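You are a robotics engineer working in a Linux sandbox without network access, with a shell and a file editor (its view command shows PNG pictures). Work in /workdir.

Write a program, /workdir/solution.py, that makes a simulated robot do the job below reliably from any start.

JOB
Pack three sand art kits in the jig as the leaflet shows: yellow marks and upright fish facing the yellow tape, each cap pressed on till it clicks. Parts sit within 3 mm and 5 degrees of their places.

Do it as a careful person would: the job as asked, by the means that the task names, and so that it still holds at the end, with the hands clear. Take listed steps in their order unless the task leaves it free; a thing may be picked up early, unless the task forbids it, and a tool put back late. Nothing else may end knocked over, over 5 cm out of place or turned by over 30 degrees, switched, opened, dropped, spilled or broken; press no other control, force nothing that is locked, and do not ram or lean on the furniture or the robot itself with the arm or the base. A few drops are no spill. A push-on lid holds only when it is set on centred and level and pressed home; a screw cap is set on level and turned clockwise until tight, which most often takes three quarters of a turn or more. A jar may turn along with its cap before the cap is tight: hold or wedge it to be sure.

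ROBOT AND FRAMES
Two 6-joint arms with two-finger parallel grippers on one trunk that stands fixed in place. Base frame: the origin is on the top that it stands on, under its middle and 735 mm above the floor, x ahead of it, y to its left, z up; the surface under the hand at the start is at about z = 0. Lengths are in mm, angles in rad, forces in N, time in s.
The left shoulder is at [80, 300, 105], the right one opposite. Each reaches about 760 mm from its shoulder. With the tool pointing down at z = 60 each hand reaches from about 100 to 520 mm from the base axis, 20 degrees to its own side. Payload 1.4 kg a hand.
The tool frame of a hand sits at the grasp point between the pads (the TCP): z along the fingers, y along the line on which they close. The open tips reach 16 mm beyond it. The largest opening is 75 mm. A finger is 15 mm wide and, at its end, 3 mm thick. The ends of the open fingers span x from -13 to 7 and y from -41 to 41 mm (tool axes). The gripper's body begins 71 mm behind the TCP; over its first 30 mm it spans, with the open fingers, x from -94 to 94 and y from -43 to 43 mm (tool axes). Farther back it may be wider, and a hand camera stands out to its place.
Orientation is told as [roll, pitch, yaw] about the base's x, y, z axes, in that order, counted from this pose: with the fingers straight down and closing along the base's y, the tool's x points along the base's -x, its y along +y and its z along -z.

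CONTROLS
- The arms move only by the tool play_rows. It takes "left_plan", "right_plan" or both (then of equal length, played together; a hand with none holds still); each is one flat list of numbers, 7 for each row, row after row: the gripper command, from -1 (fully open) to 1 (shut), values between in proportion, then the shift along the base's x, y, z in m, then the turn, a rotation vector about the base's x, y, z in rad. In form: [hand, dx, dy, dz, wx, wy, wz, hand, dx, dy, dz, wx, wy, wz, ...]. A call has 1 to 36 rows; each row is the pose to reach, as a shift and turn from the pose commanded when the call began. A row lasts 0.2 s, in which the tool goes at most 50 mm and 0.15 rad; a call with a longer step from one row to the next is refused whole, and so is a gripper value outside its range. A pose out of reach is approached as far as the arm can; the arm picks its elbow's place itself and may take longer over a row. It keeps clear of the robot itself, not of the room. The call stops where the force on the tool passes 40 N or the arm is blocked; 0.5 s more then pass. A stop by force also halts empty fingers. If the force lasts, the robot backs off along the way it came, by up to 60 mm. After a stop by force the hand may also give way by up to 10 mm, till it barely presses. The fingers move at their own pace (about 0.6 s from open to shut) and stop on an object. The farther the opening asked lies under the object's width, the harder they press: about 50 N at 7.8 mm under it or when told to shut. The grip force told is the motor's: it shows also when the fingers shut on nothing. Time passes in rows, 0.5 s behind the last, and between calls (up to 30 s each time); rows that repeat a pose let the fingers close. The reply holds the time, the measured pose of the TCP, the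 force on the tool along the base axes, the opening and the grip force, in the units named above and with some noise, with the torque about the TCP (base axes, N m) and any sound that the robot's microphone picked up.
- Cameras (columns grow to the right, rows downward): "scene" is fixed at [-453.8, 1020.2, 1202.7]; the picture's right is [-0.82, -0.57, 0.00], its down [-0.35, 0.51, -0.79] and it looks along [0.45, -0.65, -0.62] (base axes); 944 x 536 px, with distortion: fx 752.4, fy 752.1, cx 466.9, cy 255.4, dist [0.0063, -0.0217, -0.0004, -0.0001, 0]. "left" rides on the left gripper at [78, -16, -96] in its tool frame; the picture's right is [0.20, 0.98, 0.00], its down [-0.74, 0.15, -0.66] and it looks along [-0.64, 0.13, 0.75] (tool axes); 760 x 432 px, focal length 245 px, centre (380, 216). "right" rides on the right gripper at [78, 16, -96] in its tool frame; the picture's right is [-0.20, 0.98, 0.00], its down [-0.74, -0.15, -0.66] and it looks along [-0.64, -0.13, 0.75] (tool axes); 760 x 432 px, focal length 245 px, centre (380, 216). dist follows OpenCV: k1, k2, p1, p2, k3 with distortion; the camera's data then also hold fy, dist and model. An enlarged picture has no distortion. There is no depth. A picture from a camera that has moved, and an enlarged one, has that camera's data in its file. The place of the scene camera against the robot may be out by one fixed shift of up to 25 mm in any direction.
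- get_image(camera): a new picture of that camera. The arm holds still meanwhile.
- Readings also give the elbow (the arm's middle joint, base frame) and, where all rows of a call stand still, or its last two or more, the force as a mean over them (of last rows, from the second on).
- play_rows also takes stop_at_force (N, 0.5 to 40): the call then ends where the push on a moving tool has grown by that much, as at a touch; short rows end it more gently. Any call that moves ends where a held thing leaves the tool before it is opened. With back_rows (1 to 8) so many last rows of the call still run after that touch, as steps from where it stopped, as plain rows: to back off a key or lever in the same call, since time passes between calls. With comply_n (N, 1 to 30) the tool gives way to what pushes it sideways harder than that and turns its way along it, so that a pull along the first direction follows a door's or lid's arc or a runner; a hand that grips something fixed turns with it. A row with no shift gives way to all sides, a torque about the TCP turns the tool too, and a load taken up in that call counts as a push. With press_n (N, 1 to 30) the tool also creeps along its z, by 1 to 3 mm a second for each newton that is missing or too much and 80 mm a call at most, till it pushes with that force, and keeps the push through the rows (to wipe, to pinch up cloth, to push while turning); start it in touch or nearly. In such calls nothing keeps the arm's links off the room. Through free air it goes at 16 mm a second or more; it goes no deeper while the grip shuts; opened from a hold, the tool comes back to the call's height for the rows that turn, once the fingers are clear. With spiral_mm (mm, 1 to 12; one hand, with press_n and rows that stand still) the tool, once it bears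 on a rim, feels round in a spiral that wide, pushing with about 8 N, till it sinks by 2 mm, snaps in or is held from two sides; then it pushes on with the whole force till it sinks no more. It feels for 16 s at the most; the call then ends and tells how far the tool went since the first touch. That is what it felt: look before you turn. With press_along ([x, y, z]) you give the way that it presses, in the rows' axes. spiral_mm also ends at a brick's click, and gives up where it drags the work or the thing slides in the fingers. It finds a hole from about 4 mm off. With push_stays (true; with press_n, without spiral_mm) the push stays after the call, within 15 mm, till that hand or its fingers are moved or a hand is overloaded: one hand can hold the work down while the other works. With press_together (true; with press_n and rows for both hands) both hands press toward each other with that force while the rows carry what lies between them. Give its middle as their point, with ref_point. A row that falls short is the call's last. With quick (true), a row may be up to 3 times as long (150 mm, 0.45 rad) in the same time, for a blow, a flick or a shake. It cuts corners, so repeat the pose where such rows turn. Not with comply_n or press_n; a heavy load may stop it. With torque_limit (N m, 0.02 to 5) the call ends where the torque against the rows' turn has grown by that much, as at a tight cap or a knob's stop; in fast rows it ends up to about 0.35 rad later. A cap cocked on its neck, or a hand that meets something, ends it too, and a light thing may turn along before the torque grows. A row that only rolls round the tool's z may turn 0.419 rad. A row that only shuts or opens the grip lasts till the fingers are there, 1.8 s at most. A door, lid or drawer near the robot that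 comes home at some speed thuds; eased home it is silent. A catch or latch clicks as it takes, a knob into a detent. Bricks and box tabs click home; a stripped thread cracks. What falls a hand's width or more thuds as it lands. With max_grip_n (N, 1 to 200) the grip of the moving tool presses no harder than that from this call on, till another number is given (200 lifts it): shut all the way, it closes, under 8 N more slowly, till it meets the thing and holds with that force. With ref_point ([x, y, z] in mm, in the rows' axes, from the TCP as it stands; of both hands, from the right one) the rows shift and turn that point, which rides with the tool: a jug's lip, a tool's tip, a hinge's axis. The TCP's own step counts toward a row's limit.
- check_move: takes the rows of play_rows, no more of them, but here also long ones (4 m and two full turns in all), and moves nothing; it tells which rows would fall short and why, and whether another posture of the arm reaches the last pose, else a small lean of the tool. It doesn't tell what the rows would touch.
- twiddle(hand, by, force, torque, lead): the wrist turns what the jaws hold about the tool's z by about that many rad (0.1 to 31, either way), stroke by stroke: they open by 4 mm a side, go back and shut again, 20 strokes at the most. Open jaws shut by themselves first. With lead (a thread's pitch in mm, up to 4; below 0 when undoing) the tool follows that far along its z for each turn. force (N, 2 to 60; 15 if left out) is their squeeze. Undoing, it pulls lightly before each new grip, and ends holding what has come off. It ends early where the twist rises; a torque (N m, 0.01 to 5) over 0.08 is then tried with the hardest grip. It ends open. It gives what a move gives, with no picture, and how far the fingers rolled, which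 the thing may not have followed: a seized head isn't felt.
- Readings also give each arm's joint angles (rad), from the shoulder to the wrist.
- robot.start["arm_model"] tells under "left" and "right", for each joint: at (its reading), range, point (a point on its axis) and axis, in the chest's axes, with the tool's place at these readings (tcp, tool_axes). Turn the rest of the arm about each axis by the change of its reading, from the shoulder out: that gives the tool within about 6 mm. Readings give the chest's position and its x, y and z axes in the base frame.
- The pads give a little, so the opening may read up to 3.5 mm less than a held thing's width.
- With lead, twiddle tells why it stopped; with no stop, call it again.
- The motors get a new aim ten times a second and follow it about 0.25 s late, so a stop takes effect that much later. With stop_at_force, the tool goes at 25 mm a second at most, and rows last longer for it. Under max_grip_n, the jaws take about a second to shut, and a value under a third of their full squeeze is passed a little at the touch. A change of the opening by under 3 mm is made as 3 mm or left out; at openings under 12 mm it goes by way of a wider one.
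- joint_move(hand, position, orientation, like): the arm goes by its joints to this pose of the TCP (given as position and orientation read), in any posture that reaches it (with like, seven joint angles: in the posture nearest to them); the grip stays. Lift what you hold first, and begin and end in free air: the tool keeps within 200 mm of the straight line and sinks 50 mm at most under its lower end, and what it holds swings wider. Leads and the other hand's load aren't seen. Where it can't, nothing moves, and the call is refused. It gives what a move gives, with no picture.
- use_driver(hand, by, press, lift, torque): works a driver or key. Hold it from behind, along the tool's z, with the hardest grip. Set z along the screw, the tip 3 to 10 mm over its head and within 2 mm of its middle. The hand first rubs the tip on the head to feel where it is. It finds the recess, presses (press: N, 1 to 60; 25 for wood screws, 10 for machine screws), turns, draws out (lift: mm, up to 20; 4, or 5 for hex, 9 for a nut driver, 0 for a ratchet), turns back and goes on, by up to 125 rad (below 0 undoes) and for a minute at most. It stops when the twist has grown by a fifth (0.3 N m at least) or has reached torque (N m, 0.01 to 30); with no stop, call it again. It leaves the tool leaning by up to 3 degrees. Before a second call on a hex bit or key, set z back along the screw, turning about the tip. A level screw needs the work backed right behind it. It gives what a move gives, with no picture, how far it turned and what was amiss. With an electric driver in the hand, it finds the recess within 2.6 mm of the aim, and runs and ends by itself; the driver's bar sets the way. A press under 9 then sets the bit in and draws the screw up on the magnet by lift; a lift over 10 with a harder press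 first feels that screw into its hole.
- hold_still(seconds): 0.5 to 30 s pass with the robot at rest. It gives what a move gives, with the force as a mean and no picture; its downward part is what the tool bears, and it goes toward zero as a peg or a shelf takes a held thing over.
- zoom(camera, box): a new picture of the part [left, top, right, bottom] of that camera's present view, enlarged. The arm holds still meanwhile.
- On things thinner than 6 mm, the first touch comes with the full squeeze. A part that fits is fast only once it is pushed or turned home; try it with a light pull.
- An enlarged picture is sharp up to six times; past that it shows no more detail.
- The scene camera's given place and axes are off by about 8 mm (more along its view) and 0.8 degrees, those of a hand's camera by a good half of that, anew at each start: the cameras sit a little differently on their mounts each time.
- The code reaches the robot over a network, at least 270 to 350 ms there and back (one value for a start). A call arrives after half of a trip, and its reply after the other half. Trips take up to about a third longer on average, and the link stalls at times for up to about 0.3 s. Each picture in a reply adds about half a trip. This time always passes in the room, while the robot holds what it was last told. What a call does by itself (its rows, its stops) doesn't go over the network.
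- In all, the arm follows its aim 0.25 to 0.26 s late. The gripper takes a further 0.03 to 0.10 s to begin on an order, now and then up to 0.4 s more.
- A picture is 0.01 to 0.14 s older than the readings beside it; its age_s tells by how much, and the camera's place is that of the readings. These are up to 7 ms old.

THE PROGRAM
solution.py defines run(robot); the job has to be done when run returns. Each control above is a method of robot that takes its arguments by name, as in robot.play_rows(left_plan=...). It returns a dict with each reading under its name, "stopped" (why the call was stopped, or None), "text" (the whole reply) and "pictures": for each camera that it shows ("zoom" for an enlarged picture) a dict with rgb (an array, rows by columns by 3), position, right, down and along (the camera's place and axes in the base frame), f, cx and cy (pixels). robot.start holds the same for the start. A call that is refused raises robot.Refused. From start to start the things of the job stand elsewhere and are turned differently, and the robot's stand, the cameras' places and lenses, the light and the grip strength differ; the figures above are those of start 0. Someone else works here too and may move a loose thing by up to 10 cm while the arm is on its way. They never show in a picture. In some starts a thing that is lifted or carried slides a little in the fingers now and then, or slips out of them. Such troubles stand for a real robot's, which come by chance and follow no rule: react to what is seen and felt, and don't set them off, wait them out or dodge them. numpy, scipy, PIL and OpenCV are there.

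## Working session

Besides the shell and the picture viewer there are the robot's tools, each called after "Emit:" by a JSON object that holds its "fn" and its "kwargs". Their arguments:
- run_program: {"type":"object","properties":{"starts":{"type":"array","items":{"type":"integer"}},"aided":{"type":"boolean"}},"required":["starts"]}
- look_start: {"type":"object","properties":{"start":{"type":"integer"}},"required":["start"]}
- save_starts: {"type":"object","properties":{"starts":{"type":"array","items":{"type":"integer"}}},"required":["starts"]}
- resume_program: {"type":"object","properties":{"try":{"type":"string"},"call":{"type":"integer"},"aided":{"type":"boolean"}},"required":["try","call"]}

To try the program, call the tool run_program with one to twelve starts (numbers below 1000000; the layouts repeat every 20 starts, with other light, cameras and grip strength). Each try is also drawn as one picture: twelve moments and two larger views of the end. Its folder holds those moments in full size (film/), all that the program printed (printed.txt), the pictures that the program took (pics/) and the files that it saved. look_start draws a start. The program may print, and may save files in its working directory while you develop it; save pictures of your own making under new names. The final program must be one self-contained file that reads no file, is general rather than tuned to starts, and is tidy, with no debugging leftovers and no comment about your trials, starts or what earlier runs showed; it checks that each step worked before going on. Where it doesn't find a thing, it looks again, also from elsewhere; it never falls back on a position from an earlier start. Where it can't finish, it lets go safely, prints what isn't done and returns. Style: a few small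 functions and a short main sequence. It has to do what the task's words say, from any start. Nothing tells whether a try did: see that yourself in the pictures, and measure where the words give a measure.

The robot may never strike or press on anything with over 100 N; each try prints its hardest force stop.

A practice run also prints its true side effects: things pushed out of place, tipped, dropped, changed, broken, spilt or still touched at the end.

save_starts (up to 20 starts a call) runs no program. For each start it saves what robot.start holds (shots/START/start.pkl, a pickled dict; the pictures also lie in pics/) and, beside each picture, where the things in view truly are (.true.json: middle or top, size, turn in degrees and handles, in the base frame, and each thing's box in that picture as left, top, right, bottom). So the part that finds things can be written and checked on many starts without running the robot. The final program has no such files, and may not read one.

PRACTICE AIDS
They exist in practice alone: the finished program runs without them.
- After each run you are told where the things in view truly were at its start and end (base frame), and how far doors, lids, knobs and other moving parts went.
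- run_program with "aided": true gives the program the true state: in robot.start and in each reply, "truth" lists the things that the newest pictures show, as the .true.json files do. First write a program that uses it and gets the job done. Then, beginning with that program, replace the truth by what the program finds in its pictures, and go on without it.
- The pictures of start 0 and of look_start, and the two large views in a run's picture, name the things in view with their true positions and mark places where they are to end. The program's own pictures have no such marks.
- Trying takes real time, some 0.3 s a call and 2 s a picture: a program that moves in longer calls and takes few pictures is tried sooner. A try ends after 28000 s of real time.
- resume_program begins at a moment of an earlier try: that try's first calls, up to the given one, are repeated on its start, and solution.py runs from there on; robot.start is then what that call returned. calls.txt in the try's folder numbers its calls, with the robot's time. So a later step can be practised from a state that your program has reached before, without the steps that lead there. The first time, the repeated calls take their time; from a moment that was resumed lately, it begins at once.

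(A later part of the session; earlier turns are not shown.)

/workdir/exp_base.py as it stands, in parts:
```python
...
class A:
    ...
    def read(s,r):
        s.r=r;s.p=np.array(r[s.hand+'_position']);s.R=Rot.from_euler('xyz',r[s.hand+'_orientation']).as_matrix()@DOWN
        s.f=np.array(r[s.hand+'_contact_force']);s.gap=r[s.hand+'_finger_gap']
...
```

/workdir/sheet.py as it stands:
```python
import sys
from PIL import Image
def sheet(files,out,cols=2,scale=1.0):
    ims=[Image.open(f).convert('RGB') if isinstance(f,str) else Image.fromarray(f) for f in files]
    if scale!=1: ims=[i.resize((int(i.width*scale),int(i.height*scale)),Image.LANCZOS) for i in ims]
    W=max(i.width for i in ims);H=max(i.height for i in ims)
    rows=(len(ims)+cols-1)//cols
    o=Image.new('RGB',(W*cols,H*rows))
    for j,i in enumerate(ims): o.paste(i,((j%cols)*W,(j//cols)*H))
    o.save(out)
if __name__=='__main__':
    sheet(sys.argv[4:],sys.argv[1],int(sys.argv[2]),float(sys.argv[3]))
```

```bash
cd /workdir; d=$(ls -d runs/* | tail -1); cat $d/printed.txt | grep -v -E "^(left|right) to"; ls $d/pics | grep png | tr '\n' ' '
```

```text
INFEASIBLE [300, 260, 200] [-0.23 -0.03  1.53  1.72  0.34 -1.81]
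left FAR [300 260 200] err [ 47.6 -10.1   2. ] [ -3.04 -10.81  -0.05] f [ 0.8 -0.7  0.5] t 8.8
, 0.0]
right_contact_force: [0.1, -0.1, 0.0]
right_wrist_torque: [-0.01, -0.02, -0.02]
right_finger_gap: 75.0
right_finger_force: 0.1
right_joint angles: [-1.026, 0.033, 0.0, 1.803, 1.312, 1.58, -1.026]
right_elbow: [75.0, -324.0, 369.1]
left joints allow a turn about the tool's z of: [0.524, -0.175]
chest position: [0.0, -0.1, 104.8]
chest axes: [[1.0, 0.0, 0.0], [0.0, 1.0, 0.0], [0.0, 0.0, 1.0]]
INFEASIBLE [282, 135, 200] [-1.11 -0.44  2.15  1.07  0.61  2.14]
shot left []
INFEASIBLE [300, 260, 200] [-0.23 -0.03  1.53  1.72  0.34 -1.81]
left FAR [300 260 200] err [ 46.9 -15.5   2. ] [-2.1  -9.6  -5.83] f [-0.5 -0.5 -0.6] t 28.6
01, 0.0]
right_contact_force: [-0.4, -0.2, 0.6]
right_wrist_torque: [-0.02, 0.0, 0.01]
right_finger_gap: 75.0
right_finger_force: 0.0
right_joint angles: [-1.026, 0.033, 0.0, 1.803, 1.312, 1.58, -1.025]
right_elbow: [75.0, -324.0, 369.1]
left joints allow a turn about the tool's z of: [0.524, -0.175]
chest position: [0.0, -0.1, 104.8]
chest axes: [[1.0, 0.0, 0.0], [0.0, 1.0, 0.0], [0.0, 0.0, 1.0]]
shot right []
shot right []
shot right []
shot right []
1.1 52.7
shot right []
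shot right [('fish pictu', [253.0, -115.0, 180.0], 91.0, 3)]
shot right []
shot right []
4.6 52.8
shot right [('carded san', [266.0, -121.0, 178.0], 31.0, 1)]
24.2 53.2
shot right [('carded san', [252.0, -131.0, 154.0], -59.0, 4)]
4.5 53.1
shot right [('long peeli', [257.0, -125.0, 181.0], -1.0, 1)]
shot left [('long peeli', [237.0, -299.0, 162.0], -32.0, 14)]
21.1 52.5
INFEASIBLE [240, 0, 150] [-1.08  0.5   1.1   1.56 -0.01  0.48]
left FAR [240   0 150] err [ 10.6 -14.8   0.1] [-3.73 -2.46 -0.47] f [-1.   1.1 -2.3] t 259.7
04, 0.0]
right_contact_force: [0.3, 0.0, -0.6]
right_wrist_torque: [0.0, -0.01, -0.02]
right_finger_gap: 4.5
right_finger_force: 52.9
right_joint angles: [0.005, -0.202, 0.0, 1.829, 1.511, 1.583, 0.005]
right_elbow: [26.9, -300.1, 364.1]
left joints allow a turn about the tool's z of: [1.571, -0.349]
chest position: [0.0, -0.1, 104.8]
chest axes: [[1.0, 0.0, 0.0], [0.0, 1.0, 0.0], [0.0, 0.0, 1.0]]
shot left [('clear kit ', [263.0, -17.0, 120.0], -94.0, 3), ('long peeli', [237.0, -299.0, 162.0], -32.0, 14)]
left FAR [190  20  86] err [ 14.3 -10.7  39.2] [-4.7  -6.18 -1.14] f [-0.3 -3.1 19.8] t 265.4
0]
right_contact_force: [0.7, 0.2, 0.4]
right_wrist_torque: [-0.02, -0.01, 0.0]
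right_finger_gap: 4.5
right_finger_force: 53.5
right_joint angles: [0.005, -0.202, 0.0, 1.829, 1.511, 1.583, 0.005]
right_elbow: [26.9, -300.1, 364.1]
left joints allow a turn about the tool's z of: [1.745, -2.618]
chest position: [0.0, -0.1, 104.8]
chest axes: [[1.0, 0.0, 0.0002], [0.0, 1.0, 0.0], [-0.0002, 0.0, 1.0]]
29.4 52.8
shot left [('long peeli', [236.0, -300.0, 162.0], -32.0, 14), ('red header', [306.0, 134.0, 154.0], -95.0, 111)]
shot right [('long peeli', [249.0, -219.0, 160.0], 58.0, 4), ('red header', [278.0, -77.0, 214.0], -97.0, 92)]
000_left.png 000_right.png 000_scene.png 007_left.png 008_zoom.png 009_zoom.png 010_zoom.png 011_zoom.png 026_right.png 027_zoom.png 028_zoom.png 029_zoom.png 035_right.png 036_zoom.png 037_zoom.png 038_zoom.png 045_right.png 049_right.png 051_right.png 052_zoom.png 059_right.png 060_zoom.png 061_zoom.png 073_right.png 076_right.png 077_zoom.png 085_right.png 086_zoom.png 087_zoom.png 089_zoom.png 105_right.png 106_zoom.png 121_right.png 122_zoom.png 128_left.png 136_left.png 137_zoom.png 138_zoom.png 154_left.png 155_zoom.png 162_right.png 163_zoom.png 164_zoom.png 165_zoom.png 
```

```bash
cd /workdir; d=runs/006_start10/pics; python3 sheet.py v/a.png 2 1 $d/008_zoom.png $d/010_zoom.png $d/027_zoom.png $d/036_zoom.png ; python3 sheet.py v/b.png 2 1 $d/045_right.png $d/059_right.png $d/060_zoom.png $d/086_zoom.png $d/106_zoom.png $d/122_zoom.png $d/136_left.png $d/164_zoom.png; python3 - <<'EOF'
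from PIL import Image
d='runs/006_start10/pics/'
o=Image.new('RGB',(1500,536))
for i,n in enumerate(['061','087','089']): o.paste(Image.open(d+n+'_zoom.png').crop((222,0,722,536)),(500*i,0))
o.save('v/c.png')
EOF
```

```text
(no output)
```

View /workdir/v/a.png

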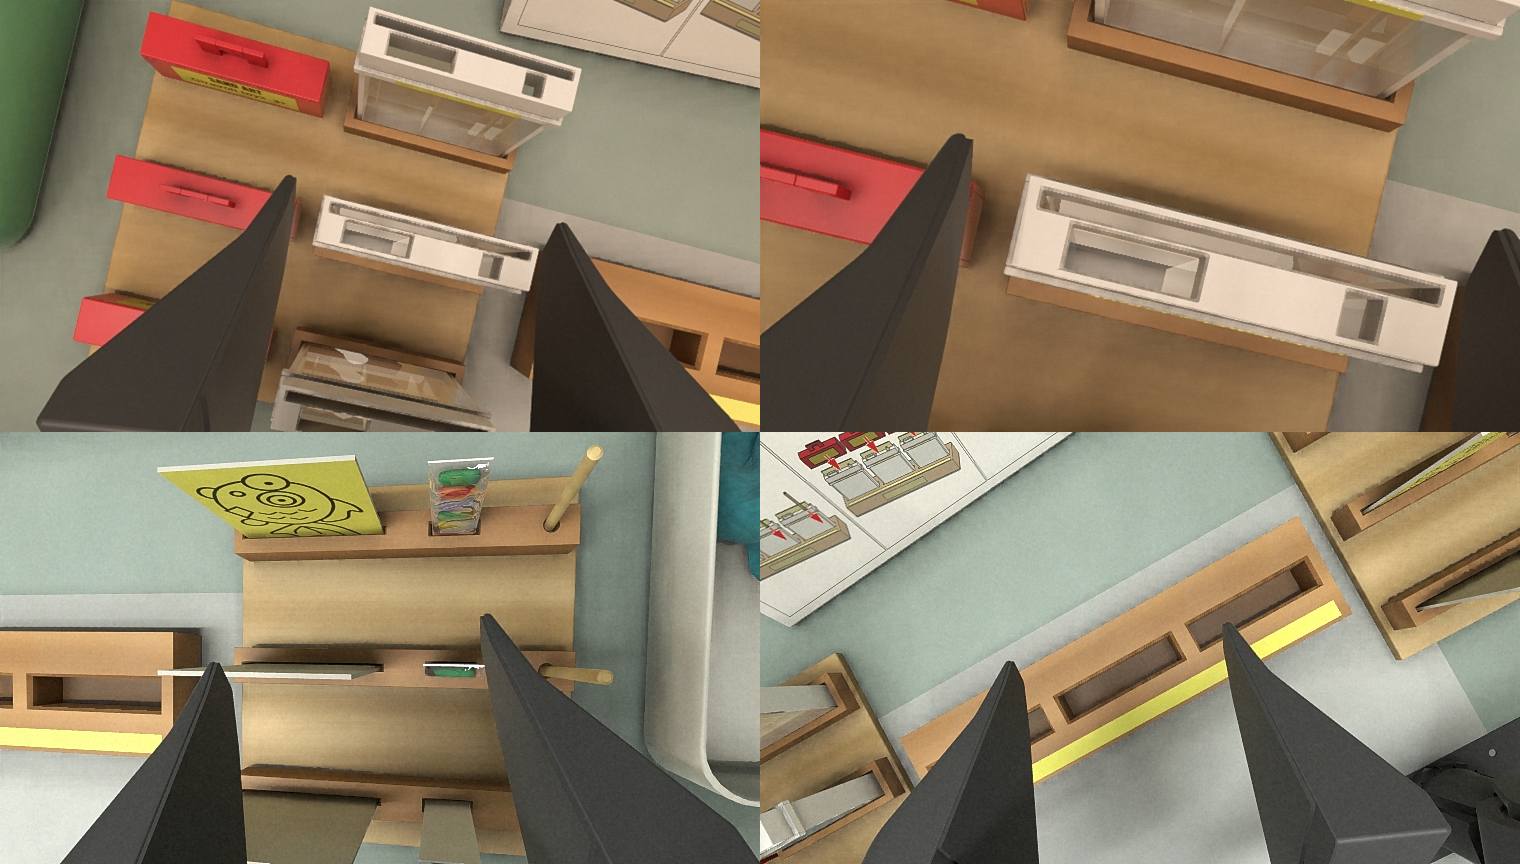

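View /workdir/v/b.png

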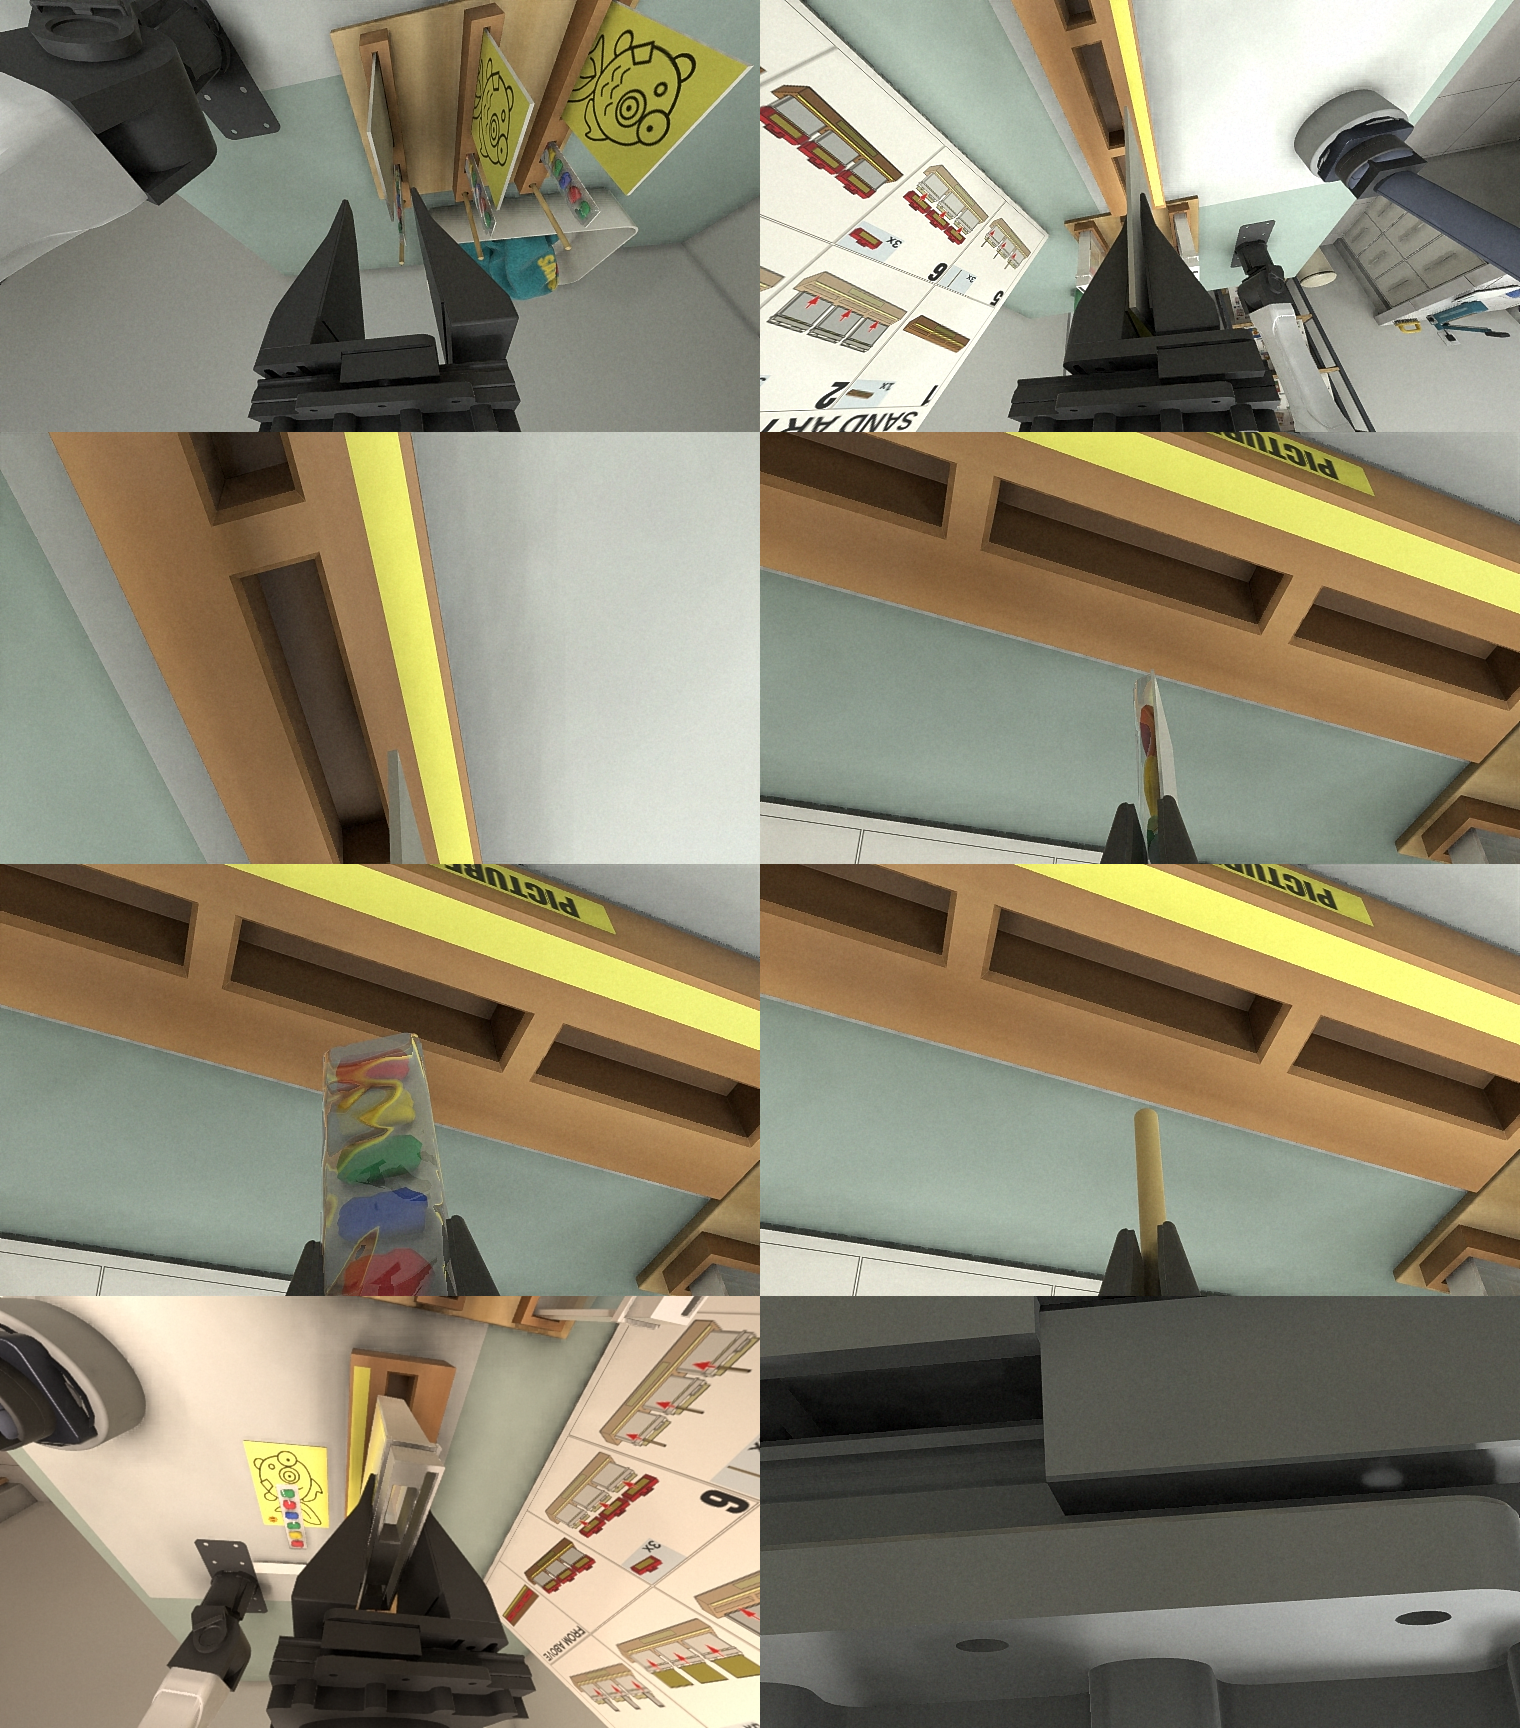

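View /workdir/v/c.png

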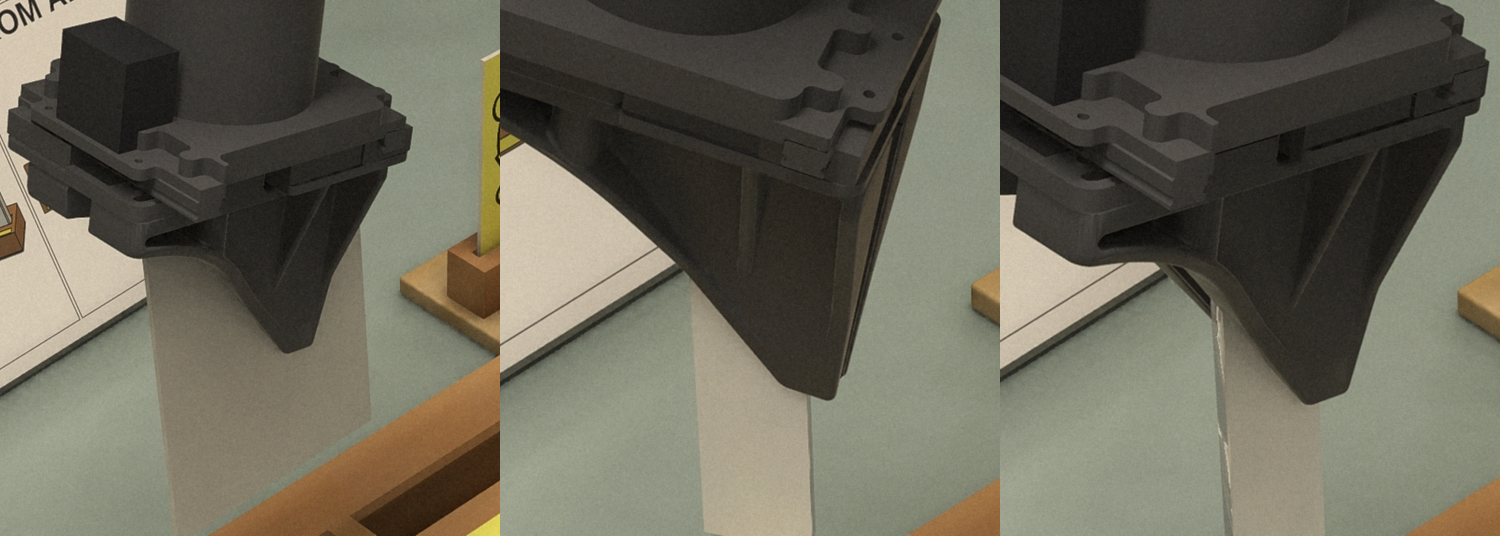

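```bash
mkdir -p /workdir/src; cd /workdir; cat > src/a_head.py <<'EOF'
"""Packs three sand art kits in the jig, in the order of the leaflet.

Lengths are in mm.  A pose is a 4x4 matrix.  A part's own frame stands in the middle of its foot:
x to the right as seen from its front, y to its back, z up.
"""
import itertools

import cv2
import numpy as np
from scipy.spatial.transform import Rotation

RNG = np.random.default_rng(0)


# ---------------------------------------------------------------- poses

def shift(x=0.0, y=0.0, z=0.0):
    pose = np.eye(4)
    pose[:3, 3] = x, y, z
    return pose


def turn(axis, degrees):
    pose = np.eye(4)
    pose[:3, :3] = Rotation.from_euler(axis, degrees, degrees=True).as_matrix()
    return pose


def twist(step):
    """The poses for steps of the form [x, y, z, rotation vector]."""
    step = np.asarray(step, float)
    pose = np.zeros(step.shape[:-1] + (4, 4))
    pose[..., :3, :3] = Rotation.from_rotvec(step[..., 3:]).as_matrix()
    pose[..., :3, 3], pose[..., 3, 3] = step[..., :3], 1
    return pose


def untwist(pose):
    return np.concatenate([pose[..., :3, 3], Rotation.from_matrix(pose[..., :3, :3]).as_rotvec()], -1)


def inv(pose):
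    return np.linalg.inv(pose)


def apply(pose, points):
    return points @ np.swapaxes(pose[..., :3, :3], -1, -2) + pose[..., None, :3, 3]


def yaw_of(pose):
    return np.degrees(np.arctan2(pose[1, 0], pose[0, 0]))


def spread(frame, mm, degrees):
    """Six columns: the steps of one standard deviation along and about the axes of a frame."""
    axes, origin = frame[:3, :3], frame[:3, 3]
    steps = np.block([[axes, np.cross(origin, axes.T).T], [np.zeros((3, 3)), axes]])
    return steps * np.r_[np.ones(3) * mm, np.ones(3) * np.radians(degrees)]
EOF
cat > src/c_vision.py <<'EOF'


# ---------------------------------------------------------------- seeing

class View:
    """A picture and the pose of its camera."""

    def __init__(self, picture):
        self.pose = np.eye(4)
        axes = np.stack([picture['right'], picture['down'], picture['along']], 1)
        self.pose[:3, :3], self.pose[:3, 3] = Rotation.from_matrix(axes).as_matrix(), picture['position']
        self.f, self.centre = picture['f'], np.array([picture['cx'], picture['cy']]) - 0.5
        self.rgb = picture['rgb'].astype(np.float32)
        self.size = np.array(self.rgb.shape[1::-1])
        self.blurs = {}

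    def pixels(self, points):
        """Where points, given in the camera's frame, lie in the picture."""
        return points[..., :2] / np.maximum(points[..., 2:], 1.0) * self.f + self.centre

    def rays(self, pixels):
        return np.c_[(pixels - self.centre) / self.f, np.ones(len(pixels))]

    def sample(self, pixels, blur, log=False):
        if (blur, log) not in self.blurs:
            soft = cv2.GaussianBlur(self.rgb, (0, 0), blur)
            self.blurs[blur, log] = tone(soft) if log else soft
        return cv2.remap(self.blurs[blur, log], pixels.astype(np.float32), None, cv2.INTER_LINEAR,
                         borderMode=cv2.BORDER_REPLICATE)


def tone(rgb):
    """Brightness and two hues, whose differences depend on neither exposure nor colour cast."""
    return np.log(rgb + np.float32(12)) @ OPPONENT


class Backdrop:
    """What a camera should see: casts rays at the faces of some things that stand on the table."""

    def __init__(self, things, camera):
        quads = np.concatenate([apply(inv(camera) @ pose, shape.quads) for shape, pose in things])
        paint = np.concatenate([shape.paint for shape, _ in things])
        normal = np.cross(quads[:, 2] - quads[:, 0], quads[:, 3] - quads[:, 1])
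        normal /= np.linalg.norm(normal, axis=1, keepdims=True)
        offset = np.einsum('ij,ij->i', normal, quads[:, 0])
        seen = (offset < 0) & (quads[..., 2].max(1) > 0)
        self.sides = np.cross(np.roll(quads, -1, 1), quads)[seen].transpose(1, 2, 0).astype(np.float32)
        self.normal, self.offset = normal[seen].astype(np.float32), offset[seen].astype(np.float32)
        self.opening = paint[seen] == 'opening'
        light = 0.68 + 0.32 * normal[seen] @ camera[2, :3]
        colours = np.array([COLOURS.get(name, (np.nan,) * 3) for name in paint[seen]]).reshape(-1, 3)
        self.tones = tone(np.vstack([colours * light[:, None], COLOURS['table']]))

    def cast(self, rays):
        """The depth and the tone that each ray meets; the tone is NaN where it can't be foretold."""
        rays = rays.astype(np.float32)
        within = np.all([rays @ side >= 0 for side in self.sides], 0)
        depth = np.where(within, self.offset / np.minimum(rays @ self.normal.T, -1e-9), np.inf)
        for column in np.flatnonzero(self.opening):
            rows = np.flatnonzero(within[:, column])
            depth[rows] = np.where(abs(depth[rows] - depth[rows, column, None]) < 0.01, np.inf, depth[rows])
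        depth = np.c_[depth, np.full(len(rays), 1e9)]
        return depth.min(1), self.tones[depth.argmin(1)]


def outline(view, shape, pose, others, reach, count):
    """Points on a thing's visible edges: their places in its frame, the normals in the picture and
    the change of tone between `reach` pixels to either side."""
    local = inv(view.pose) @ pose
    points = apply(local, shape.marks)
    pixels = view.pixels(points)
    step = view.pixels(points + shape.steps @ local[:3, :3].T) - pixels
    length = np.linalg.norm(step, axis=1) + 1e-9
    length *= (points[:, 2] > 15) & np.all((pixels > 3) & (pixels < view.size - 4), 1)
    pitch = max(3.0, length.sum() / (8 * count))
    chosen = np.flatnonzero(np.diff(np.floor(np.cumsum(length) / pitch), prepend=0))
    backdrop = Backdrop([(shape, pose)] + others, view.pose)
    chosen = chosen[backdrop.cast(view.rays(pixels[chosen]))[0] > points[chosen, 2] - 0.3]
    normal = step[chosen, ::-1] * (-1, 1) / length[chosen, None]
    ahead, behind, *wide = [backdrop.cast(view.rays(pixels[chosen] + normal * r))[1]
                            for r in (reach, -reach, reach + 3, -reach - 3)]
    change = ahead - behind
    useful = np.flatnonzero((np.linalg.norm(change, axis=1) > 0.04) & np.isfinite(sum(wide)[:, 0]))
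    useful = useful[np.unique(np.linspace(0, len(useful) - 1, min(count, len(useful))).astype(int))]
    return shape.marks[chosen[useful]], normal[useful], change[useful].astype(np.float32)


def agreement(view, poses, edges, reach):
    """For each pose, from -1 to 1, how well the picture shows the outline there."""
    marks, normal, change = edges
    if len(marks) < 8:
        return np.zeros(len(poses))
    local = (inv(view.pose) @ poses).astype(np.float32)
    pixels = view.pixels(apply(local, marks.astype(np.float32))).astype(np.float32)
    side = (normal * reach).astype(np.float32)
    seen = view.sample(pixels + side, reach / 2, True) - view.sample(pixels - side, reach / 2, True)
    size = (change ** 2).sum(1)
    match = 2 * np.einsum('pnc,nc->pn', seen, change) / (np.einsum('pnc,pnc->pn', seen, seen) + size + 0.002)
    weight = np.minimum(np.sqrt(size), 0.4)
    return match @ weight / weight.sum()


def search(view, shape, guess, others, doubt, tries=3000):
    """Narrows a cloud of poses round a guess down to the one that fits the picture best."""
    marks = outline(view, shape, guess, others, 2, 60)[0]
    if len(marks) < 8:
        return guess
    cloud = RNG.normal(size=(tries, doubt.shape[1]))
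    moved = view.pixels(apply(inv(view.pose) @ guess @ twist(cloud[:200] @ doubt.T), marks))
    width = np.median(np.linalg.norm(moved - np.median(moved, 0), axis=2))
    extent = np.ptp(np.median(moved, 0), axis=0).max()
    reach, best = 2.0 ** np.clip(np.round(np.log2(min(width / 3, extent / 16) + 1e-6)), 1, 4), guess
    while reach >= 2:
        edges = outline(view, shape, best, others, reach, 130)
        for _ in range(3):
            poses = guess @ twist(cloud @ doubt.T)
            score = agreement(view, poses, edges, reach) - 0.003 * (cloud ** 2).sum(1)
            order = np.argsort(-score)[:40]
            best, elite = poses[order[0]], cloud[order]
            pick = RNG.integers(40, size=(3, 700))
            cloud = np.vstack([elite, elite[pick[0]] + RNG.uniform(0, 0.7, (700, 1)) * (elite[pick[1]] - elite[pick[2]])
                               + RNG.normal(size=(700, cloud.shape[1])) * 0.25 * reach / max(width, reach)])
        reach /= 2
    return best


def edge_offsets(view, pose, edges):
    """For each outline point: how it moves across the edge with the pose, and the places and
    strengths of the like edges that the picture shows near it."""
    marks, normal, change = edges
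    local = inv(view.pose) @ pose
    pixels = view.pixels(apply(local, marks))
    moved = view.pixels(apply(local @ twist(np.diag([1e-2] * 3 + [1e-4] * 3)), marks)) - pixels
    slope = np.einsum('knc,nc->nk', moved, normal) / ([1e-2] * 3 + [1e-4] * 3)
    across = np.arange(-7, 7.1, 0.5)
    line = pixels[:, None] + across[:, None] * normal[:, None]
    profile = sum(view.sample(line + k * normal[:, None, ::-1] * (-1, 1), 0.8) for k in (-2, 0, 2)) / 3
    rise = np.gradient(profile, 0.5, axis=1) / (profile.mean(1, keepdims=True) + 12) @ OPPONENT
    size = np.linalg.norm(change, axis=1, keepdims=True)
    rise = np.einsum('nsc,nc->ns', rise, change / size)
    before, here, after = rise[:, :-2], rise[:, 1:-1], rise[:, 2:]
    peak = (here > before) & (here >= after) & (here > 0.004)
    place = across[1:-1] + 0.25 * (after - before) / np.maximum(2 * here - before - after, 1e-6)
    return slope, np.where(peak, place, 99), np.where(peak, here ** 2 / (here ** 2 + 0.02 ** 2 + (0.1 * size) ** 2), 0)


def refine(views, shape, guess, start, others, doubt):
    """Fits a thing's edges to a fraction of a pixel, weighed against the guess and its doubt."""
    prior = inv(doubt @ doubt.T + np.diag([1e-6] * 3 + [1e-10] * 3))
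    pose = start
    for widths in ((2.5, 2, 1.5, 1.2), (1.5, 1.2, 1, 0.8, 0.8)):
        found = [(view, outline(view, shape, pose, others, 1, 500)) for view in views]
        found = [edge_offsets(view, pose, edges) for view, edges in found if len(edges[0])]
        if not found:
            break
        slope, place, strength = map(np.concatenate, zip(*found))
        away, step = untwist(inv(guess) @ pose), np.zeros(6)
        for width in np.repeat(widths, 2):
            weight = strength * np.exp(-0.5 * ((place - (slope @ step)[:, None]) / width) ** 2)
            total = weight.sum(1) + 1e-9
            aim, trust = (weight * place).sum(1) / total, total / (total + 0.15) / 1.5 ** 2
            step = np.linalg.solve(slope.T * trust @ slope + prior, slope.T @ (trust * aim) - prior @ away)
        pose = pose @ twist(step)
    return pose


def fit(views, shape, guess, others, doubt):
    """A thing's pose in some pictures from one place, and how well they bear it out."""
    pose = refine(views, shape, guess, search(views[0], shape, guess, others, doubt), others, doubt)
    return pose, agreement(views[0], pose[None], outline(views[0], shape, pose, others, 2, 300), 2)[0]
EOF
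cat > src/b_shapes.py <<'EOF'


# ---------------------------------------------------------------- shapes

COLOURS = dict(table=(165, 178, 170), brown=(190, 130, 78), pit=(95, 58, 32), tape=(250, 245, 95),
               wood=(215, 178, 120), bar=(165, 115, 72), white=(228, 224, 218), hole=(125, 120, 112),
               red=(205, 45, 50), label=(225, 210, 65), fish=(235, 235, 75), card=(205, 200, 185),
               stick=(245, 205, 125), blister=(190, 190, 185), black=(55, 55, 55))
OPPONENT = np.array([[0.25, 0.25, 0.25], [1, -1, 0], [0.4, 0.4, -0.8]], np.float32).T


class Shape:
    """A thing's faces, each a quadrilateral with a paint, and marks along their edges."""

    def __init__(self, faces):
        self.quads = np.array([quad for quad, _ in faces], float)
        self.paint = np.array([paint for _, paint in faces])
        ends = {tuple(sorted([tuple(a), tuple(b)])) for quad in self.quads.round(3)
                for a, b in zip(quad, np.roll(quad, 1, 0)) if (a != b).any()}
        marks, steps = [], []
        for a, b in np.array(sorted(ends)):
            count = int(np.linalg.norm(b - a) / 0.6) + 1
            marks.append(a + np.outer(np.arange(count) + 0.5, b - a) / count)
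            steps.append(np.tile((b - a) / count, (count, 1)))
        self.marks, self.steps = np.concatenate(marks), np.concatenate(steps)


def ring(x0, x1, y0, y1, z):
    return np.array([[x0, y0, z], [x1, y0, z], [x1, y1, z], [x0, y1, z]], float)


def loft(low, high, paints):
    """The faces between two rings; of a box, these are its front, right, back and left."""
    paints = itertools.cycle(paints.split())
    return [([low[i - 1], low[i], high[i], high[i - 1]], next(paints)) for i in np.roll(range(len(low)), -1)]


def block(x0, x1, y0, y1, z0, z1, paint, sides=None):
    low, high = ring(x0, x1, y0, y1, z0), ring(x0, x1, y0, y1, z1)
    return loft(low, high, sides or paint) + [(high, paint), (low[::-1], paint)]


def hollow(x, y, length, width, top, depth, bevel, paint, inside):
    """An opening in a top face, with a bevelled mouth."""
    mouth, neck, floor = [ring(x - length / 2 - b, x + length / 2 + b, y - width / 2 - b, y + width / 2 + b, z)
                          for b, z in ((bevel, top), (0, top - bevel), (0, top - depth))]
    return ([(mouth, 'opening'), (floor, inside)] + loft(neck[::-1], floor[::-1], inside)[:0] + loft(floor[::-1], neck[::-1], inside)
            + (loft(neck[::-1], mouth[::-1], paint) if bevel else []))


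def sticker(x0, x1, y, z0, z1, paint):
    """A patch on a front face."""
    return [([[x0, y, z0], [x1, y, z0], [x1, y, z1], [x0, y, z1]], paint)]


def rod(radius, length, paint):
    angles = np.arange(12) * np.pi / 6
    low = np.c_[radius * np.cos(angles), radius * np.sin(angles), np.zeros(12)]
    high = low + (0, 0, length)
    fans = [[0, i, i + 1, i + 2] for i in range(1, 11, 2)]
    return loft(low, high, paint) + [(high[fan], paint) for fan in fans] + [(low[fan[::-1]], paint) for fan in fans]
EOF
sed -i 's/ + loft(neck\[::-1\], floor\[::-1\], inside)\[:0\]//' src/b_shapes.py
cat > dev.py <<'EOF'
import json, glob, pickle, time, os
from PIL import Image
_src=''.join(open(f).read() for f in sorted(glob.glob('/workdir/src/[a-z]_*.py')))
open('/workdir/v/_all.py','w').write(_src)
exec(compile(_src,'/workdir/v/_all.py','exec'))
np.set_printoptions(precision=2,suppress=True,linewidth=200)
def load(f):
    f=f.replace('.png','')
    p=json.load(open(f+'.json')); p['rgb']=np.array(Image.open(f+'.png').convert('RGB'))
    return View(p)
def draw(view,items,others=[],k=2,crop=None,reach=1):
    im=cv2.resize(view.rgb.astype(np.uint8),None,fx=k,fy=k,interpolation=cv2.INTER_CUBIC)
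    for i,(shape,pose) in enumerate(items):
        m,n,c=outline(view,shape,pose,others+[x for j,x in enumerate(items) if j!=i],reach,3000)
        px=(view.pixels(apply(inv(view.pose)@pose,m))+0.5)*k-0.5
        col=[(0,255,255),(255,0,255),(0,255,0),(0,80,255)][i%4]
        for p in px: cv2.circle(im,tuple((p*16).astype(int)),10,col,-1,cv2.LINE_AA,4)
    if crop: im=im[crop[1]*k:crop[3]*k,crop[0]*k:crop[2]*k]
    return im
def save(ims,out,cols=2,scale=1.0):
    import sheet
    sheet.sheet(ims if isinstance(ims,list) else [ims],out,cols if isinstance(ims,list) else 1,scale)
def camdoubt(view,pose,mm=8,deg=3):
    return spread(inv(pose)@view.pose,mm,deg)
def camerr(view,true,est):
    """true camera pose relative to the read one, in base axes"""
    C=true@inv(est)@view.pose
    return np.r_[C[:3,3]-view.pose[:3,3],np.degrees(Rotation.from_matrix(C[:3,:3]@view.pose[:3,:3].T).as_rotvec())]
def rectify(view,pose,x0,x1,y0,y1,k,grid=10):
    """picture of the plane z=0 of pose"""
    X,Y=np.meshgrid(np.arange(x0,x1,1/k),np.arange(y1,y0,-1/k))
    P=np.stack([X,Y,0*X],-1).reshape(-1,3)
    px=view.pixels(apply(inv(view.pose)@pose,P)).reshape(X.shape+(2,))
    im=cv2.remap(view.rgb,px.astype(np.float32),None,cv2.INTER_CUBIC).clip(0,255).astype(np.uint8)
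    for x in np.arange(np.ceil(x0/grid)*grid,x1,grid):
        u=int(round((x-x0)*k));cv2.line(im,(u,0),(u,8),(0,0,255),1);cv2.putText(im,'%g'%x,(u-8,20),0,0.35,(0,0,255))
        for y in np.arange(np.ceil(y0/grid)*grid,y1,grid):
            v=int(round((y1-y)*k));cv2.circle(im,(u,v),1,(0,0,255),-1)
    for y in np.arange(np.ceil(y0/grid)*grid,y1,grid):
        v=int(round((y1-y)*k));cv2.putText(im,'%g'%y,(2,v+4),0,0.35,(0,0,255))
    return im
EOF
cat > g1.py <<'EOF'
from dev import *
JIG=Shape(block(-167.5,167.5,-40,40,0,40,'brown')+[(ring(-160,160,-37,-24,40.1),'tape')]+sum([hollow(x,0,96,20,40,34,2.5,'brown','pit') for x in(-107,0,107)],[]))
T=shift(275,-120,0)@turn('z',-90)
ims=[]
for f in ['runs/003_start10/pics/000_scene','runs/006_start10/pics/036_zoom','runs/004_start10/pics/070_left','runs/006_start10/pics/035_right']:
    v=load(f);t=time.time()
    P,s=fit([v],JIG,T,[],camdoubt(v,T,15,1) if 'scene' in f else camdoubt(v,T,8,3))
    print(f,s,time.time()-t,camerr(v,T,P))
    ims.append(draw(v,[(JIG,P)],k=1))
    if '036' in f: R=rectify(v,P@shift(0,0,40),-175,175,-50,50,4.3)
save(ims,'v/a.png',2,0.85);save(R,'v/b.png')
EOF
python3 g1.py
```

```text
runs/003_start10/pics/000_scene 0.8452952 0.16821503639221191 [  8.25 -21.42  18.     0.79   0.22   0.91]
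runs/006_start10/pics/036_zoom 0.49177665 0.12104225158691406 [13.63 -3.18  0.66 -4.41  0.52 -0.05]
runs/004_start10/pics/070_left 0.7439795 0.11792469024658203 [10.04  6.26  5.57  6.68 -0.11 -3.94]
runs/006_start10/pics/035_right 0.5082935 0.10312747955322266 [-1.24 -2.34 -0.88 -4.66 -2.48 -0.16]
```

View /workdir/v/a.png

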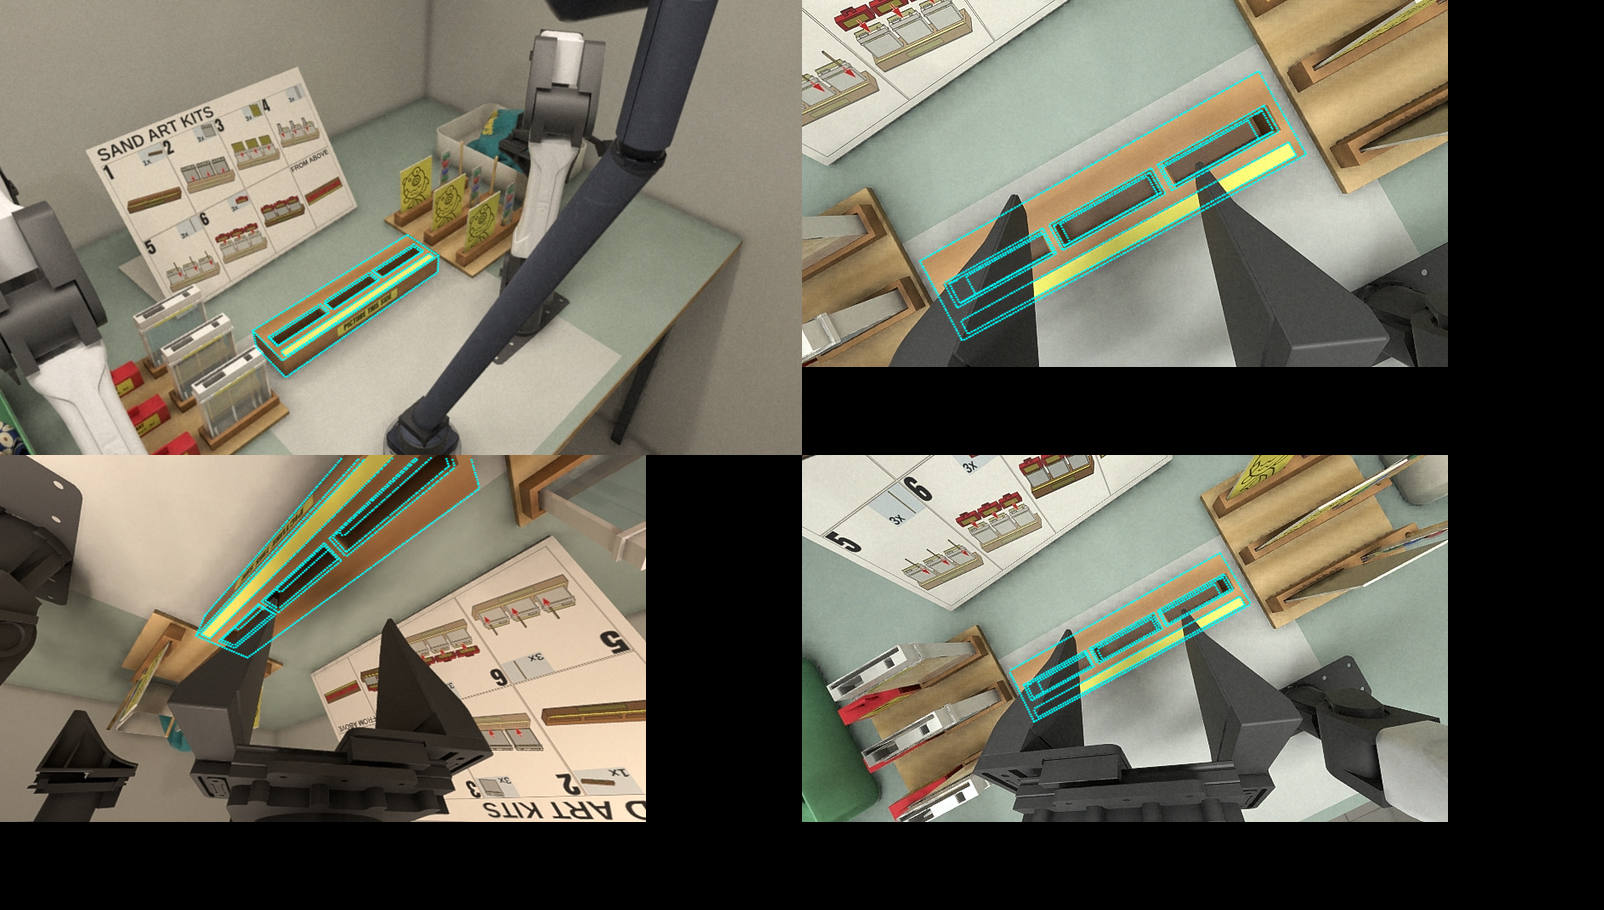

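```bash
cd /workdir; cat > g2.py <<'EOF'
from dev import *
CASE=Shape(block(-47.2,47.2,-9.7,9.7,0,92,'white','clear white')+block(-49,49,-11.5,11.5,92,94,'white')+block(-47.2,47.2,-9.7,9.7,94,108,'white')
 +hollow(0,5.6,87,3,108,14,1,'white','hole')+hollow(-22,-3,28,8,108,14,1,'white','hole')+hollow(29,-3,7.5,8,108,14,1,'white','hole'))
CAP=Shape(block(-49.5,49.5,-12,12,0,32,'red')+block(-17,17,-1.5,1.5,32,48,'red')+sticker(-35,35,-12.1,4,28,'label'))
ims=[]
def go(f,S,T,mm=8,deg=3):
    v=load(f)
    P,s=fit([v],S,T,[],camdoubt(v,T,mm,deg)); print(f,s,camerr(v,T,P)); return v,P
R3='runs/003_start10/pics/';R4='runs/004_start10/pics/';R6='runs/006_start10/pics/'
Tc=shift(295,137,11)@turn('z',-90)
FR=turn('x',90)
v,P=go(R6+'010_zoom',CASE,Tc); ims.append(rectify(v,P@shift(0,0,108),-55,55,-15,15,7,5))
v,P=go(R4+'006_zoom',CASE,Tc); ims.append(rectify(v,P@shift(0,0,108),-55,55,-15,15,7,5))
v,P=go(R3+'006_zoom',CASE,shift(215,137,11)@turn('z',-90),15,0.6); ims.append(rectify(v,P@shift(0,-9.7,0)@FR,-55,55,70,112,7,5))
v,P=go(R4+'077_zoom',CAP,shift(295,255,9)@turn('z',-90)); ims.append(rectify(v,P@shift(0,-12,0)@FR,-55,55,-5,37,7,5));ims.append(rectify(v,P@shift(0,-1.5,0)@FR,-55,55,25,55,7,5));ims.append(rectify(v,P@shift(0,0,32),-55,55,-20,20,7,5))
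save(ims,'v/a.png',2)
EOF
python3 g2.py
```

```text
runs/006_start10/pics/010_zoom 0.30155826 [ 3.91 -0.61  1.95  6.83 -1.   -2.79]
runs/004_start10/pics/006_zoom 0.6501652 [ 3.28  5.36  6.39  3.99  0.99 -5.06]
runs/003_start10/pics/006_zoom 0.84052753 [18.95 -0.1  -0.74 -0.51 -0.02 -0.07]
runs/004_start10/pics/077_zoom 0.5766319 [ 0.35 -1.42  6.95  2.96  2.35 -4.94]
```

View /workdir/v/a.png

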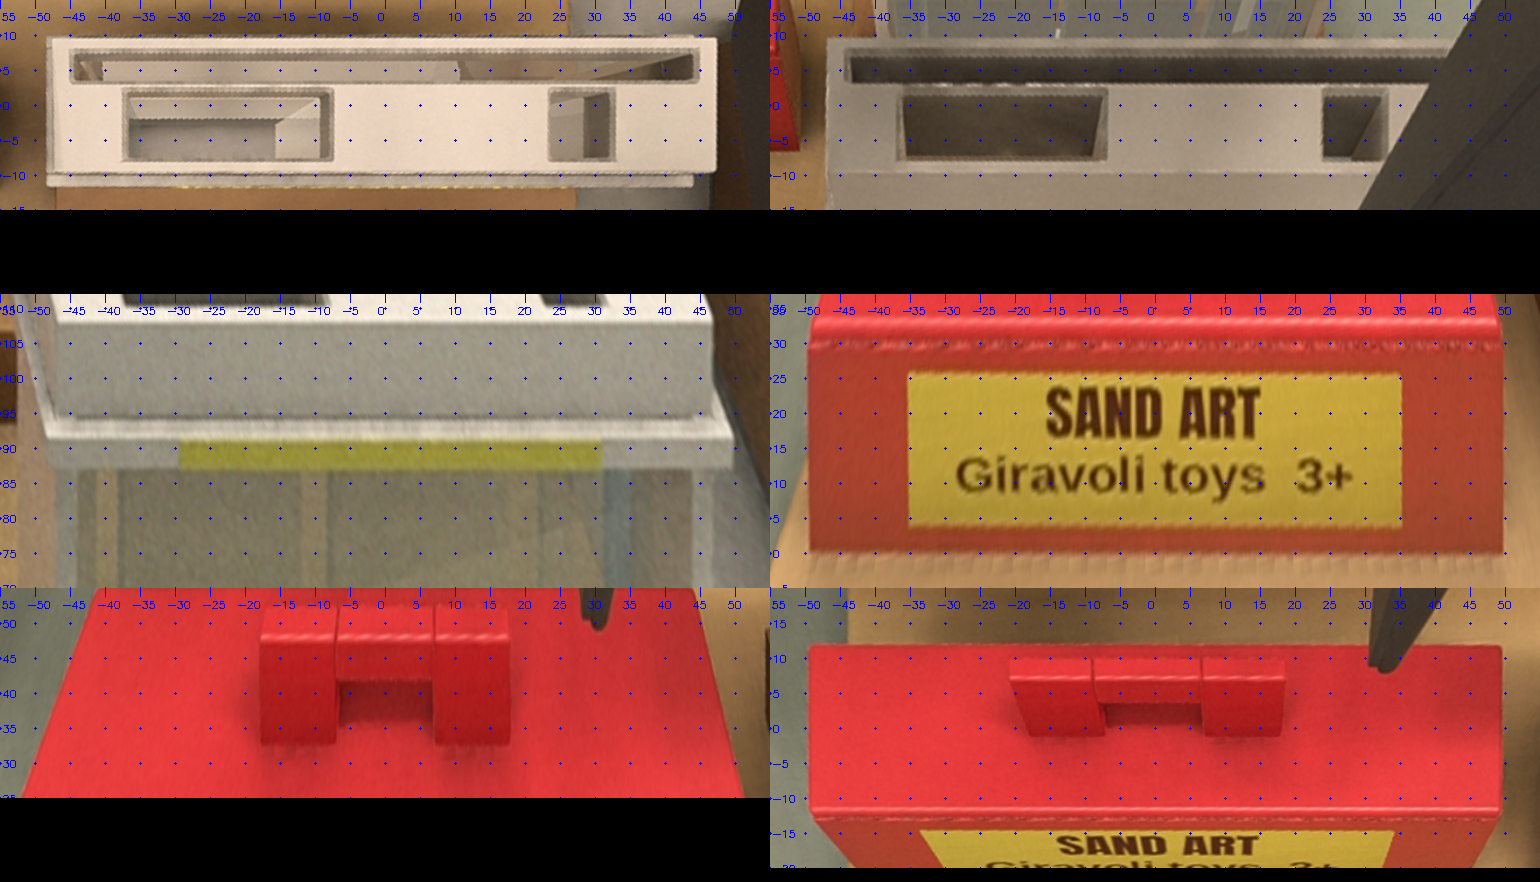

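```bash
cd /workdir; cat > g3.py <<'EOF'
from dev import *
R3='runs/003_start10/pics/';R4='runs/004_start10/pics/';R6='runs/006_start10/pics/'
def boards():
    f=[]
    for y in(-81,-1,82): f+=block(-42.5-45,42.5-45,y-1,y+1,32,129,'card','fish card card card')
    for y in(-80,0,80): f+=block(-105,105,y-12,y+12,9,32,'bar')
    return f+block(-108,108,-110,110,0,9,'wood')
RK=Shape(boards())
T=shift(295,-420,0)@turn('z',-90)
ims=[]
for f,mm,dg in [(R3+'007_zoom',15,.6),(R6+'027_zoom',8,3),(R4+'081_right',8,3),(R6+'045_right',8,3)]:
    v=load(f);P,s=fit([v],RK,T,[],camdoubt(v,T,mm,dg));print(s,camerr(v,T,P))
    if len(ims)<4: ims+= [rectify(v,P@shift(0,0,z),-125,125,-125,125,2.6,20) for z in (9,32)]
save(ims,'v/a.png',2)
def lb():
    f=[]
    for y in(-80,0,80): f+=block(58-55,58+55,y-17,y+17,9,26,'bar')+[(np.array(q)+[58,y,11],p) for q,p in block(-47.2,47.2,-9.7,9.7,94,108,'white')+block(-49,49,-11.5,11.5,89,94,'white')]+block(-109.5,-10.5,y-12,y+12,9,42,'red')
    return f+block(-115,115,-110,110,0,9,'wood')
LB=Shape(lb());T=shift(295,195,0)@turn('z',-90)
v=load(R6+'007_left');P,s=fit([v],LB,T,[],camdoubt(v,T,8,3));print(s,camerr(v,T,P))
save([rectify(v,P@shift(0,0,z),-130,130,-130,130,2.5,20) for z in (9,26)],'v/b.png')
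EOF
python3 g3.py
```

```text
0.36948538 [33.71  4.43 13.98 -0.61  1.43 -0.06]
0.20337959 [ 3.97 -1.76  5.55  5.12 -0.72  0.86]
0.52249455 [1.73 2.7  6.2  4.3  3.07 0.41]
0.56727666 [ 6.62 12.3   0.67  2.87  3.83  0.95]
0.452518 [ 7.57 -3.63  1.55  7.56  0.02 -2.85]
```

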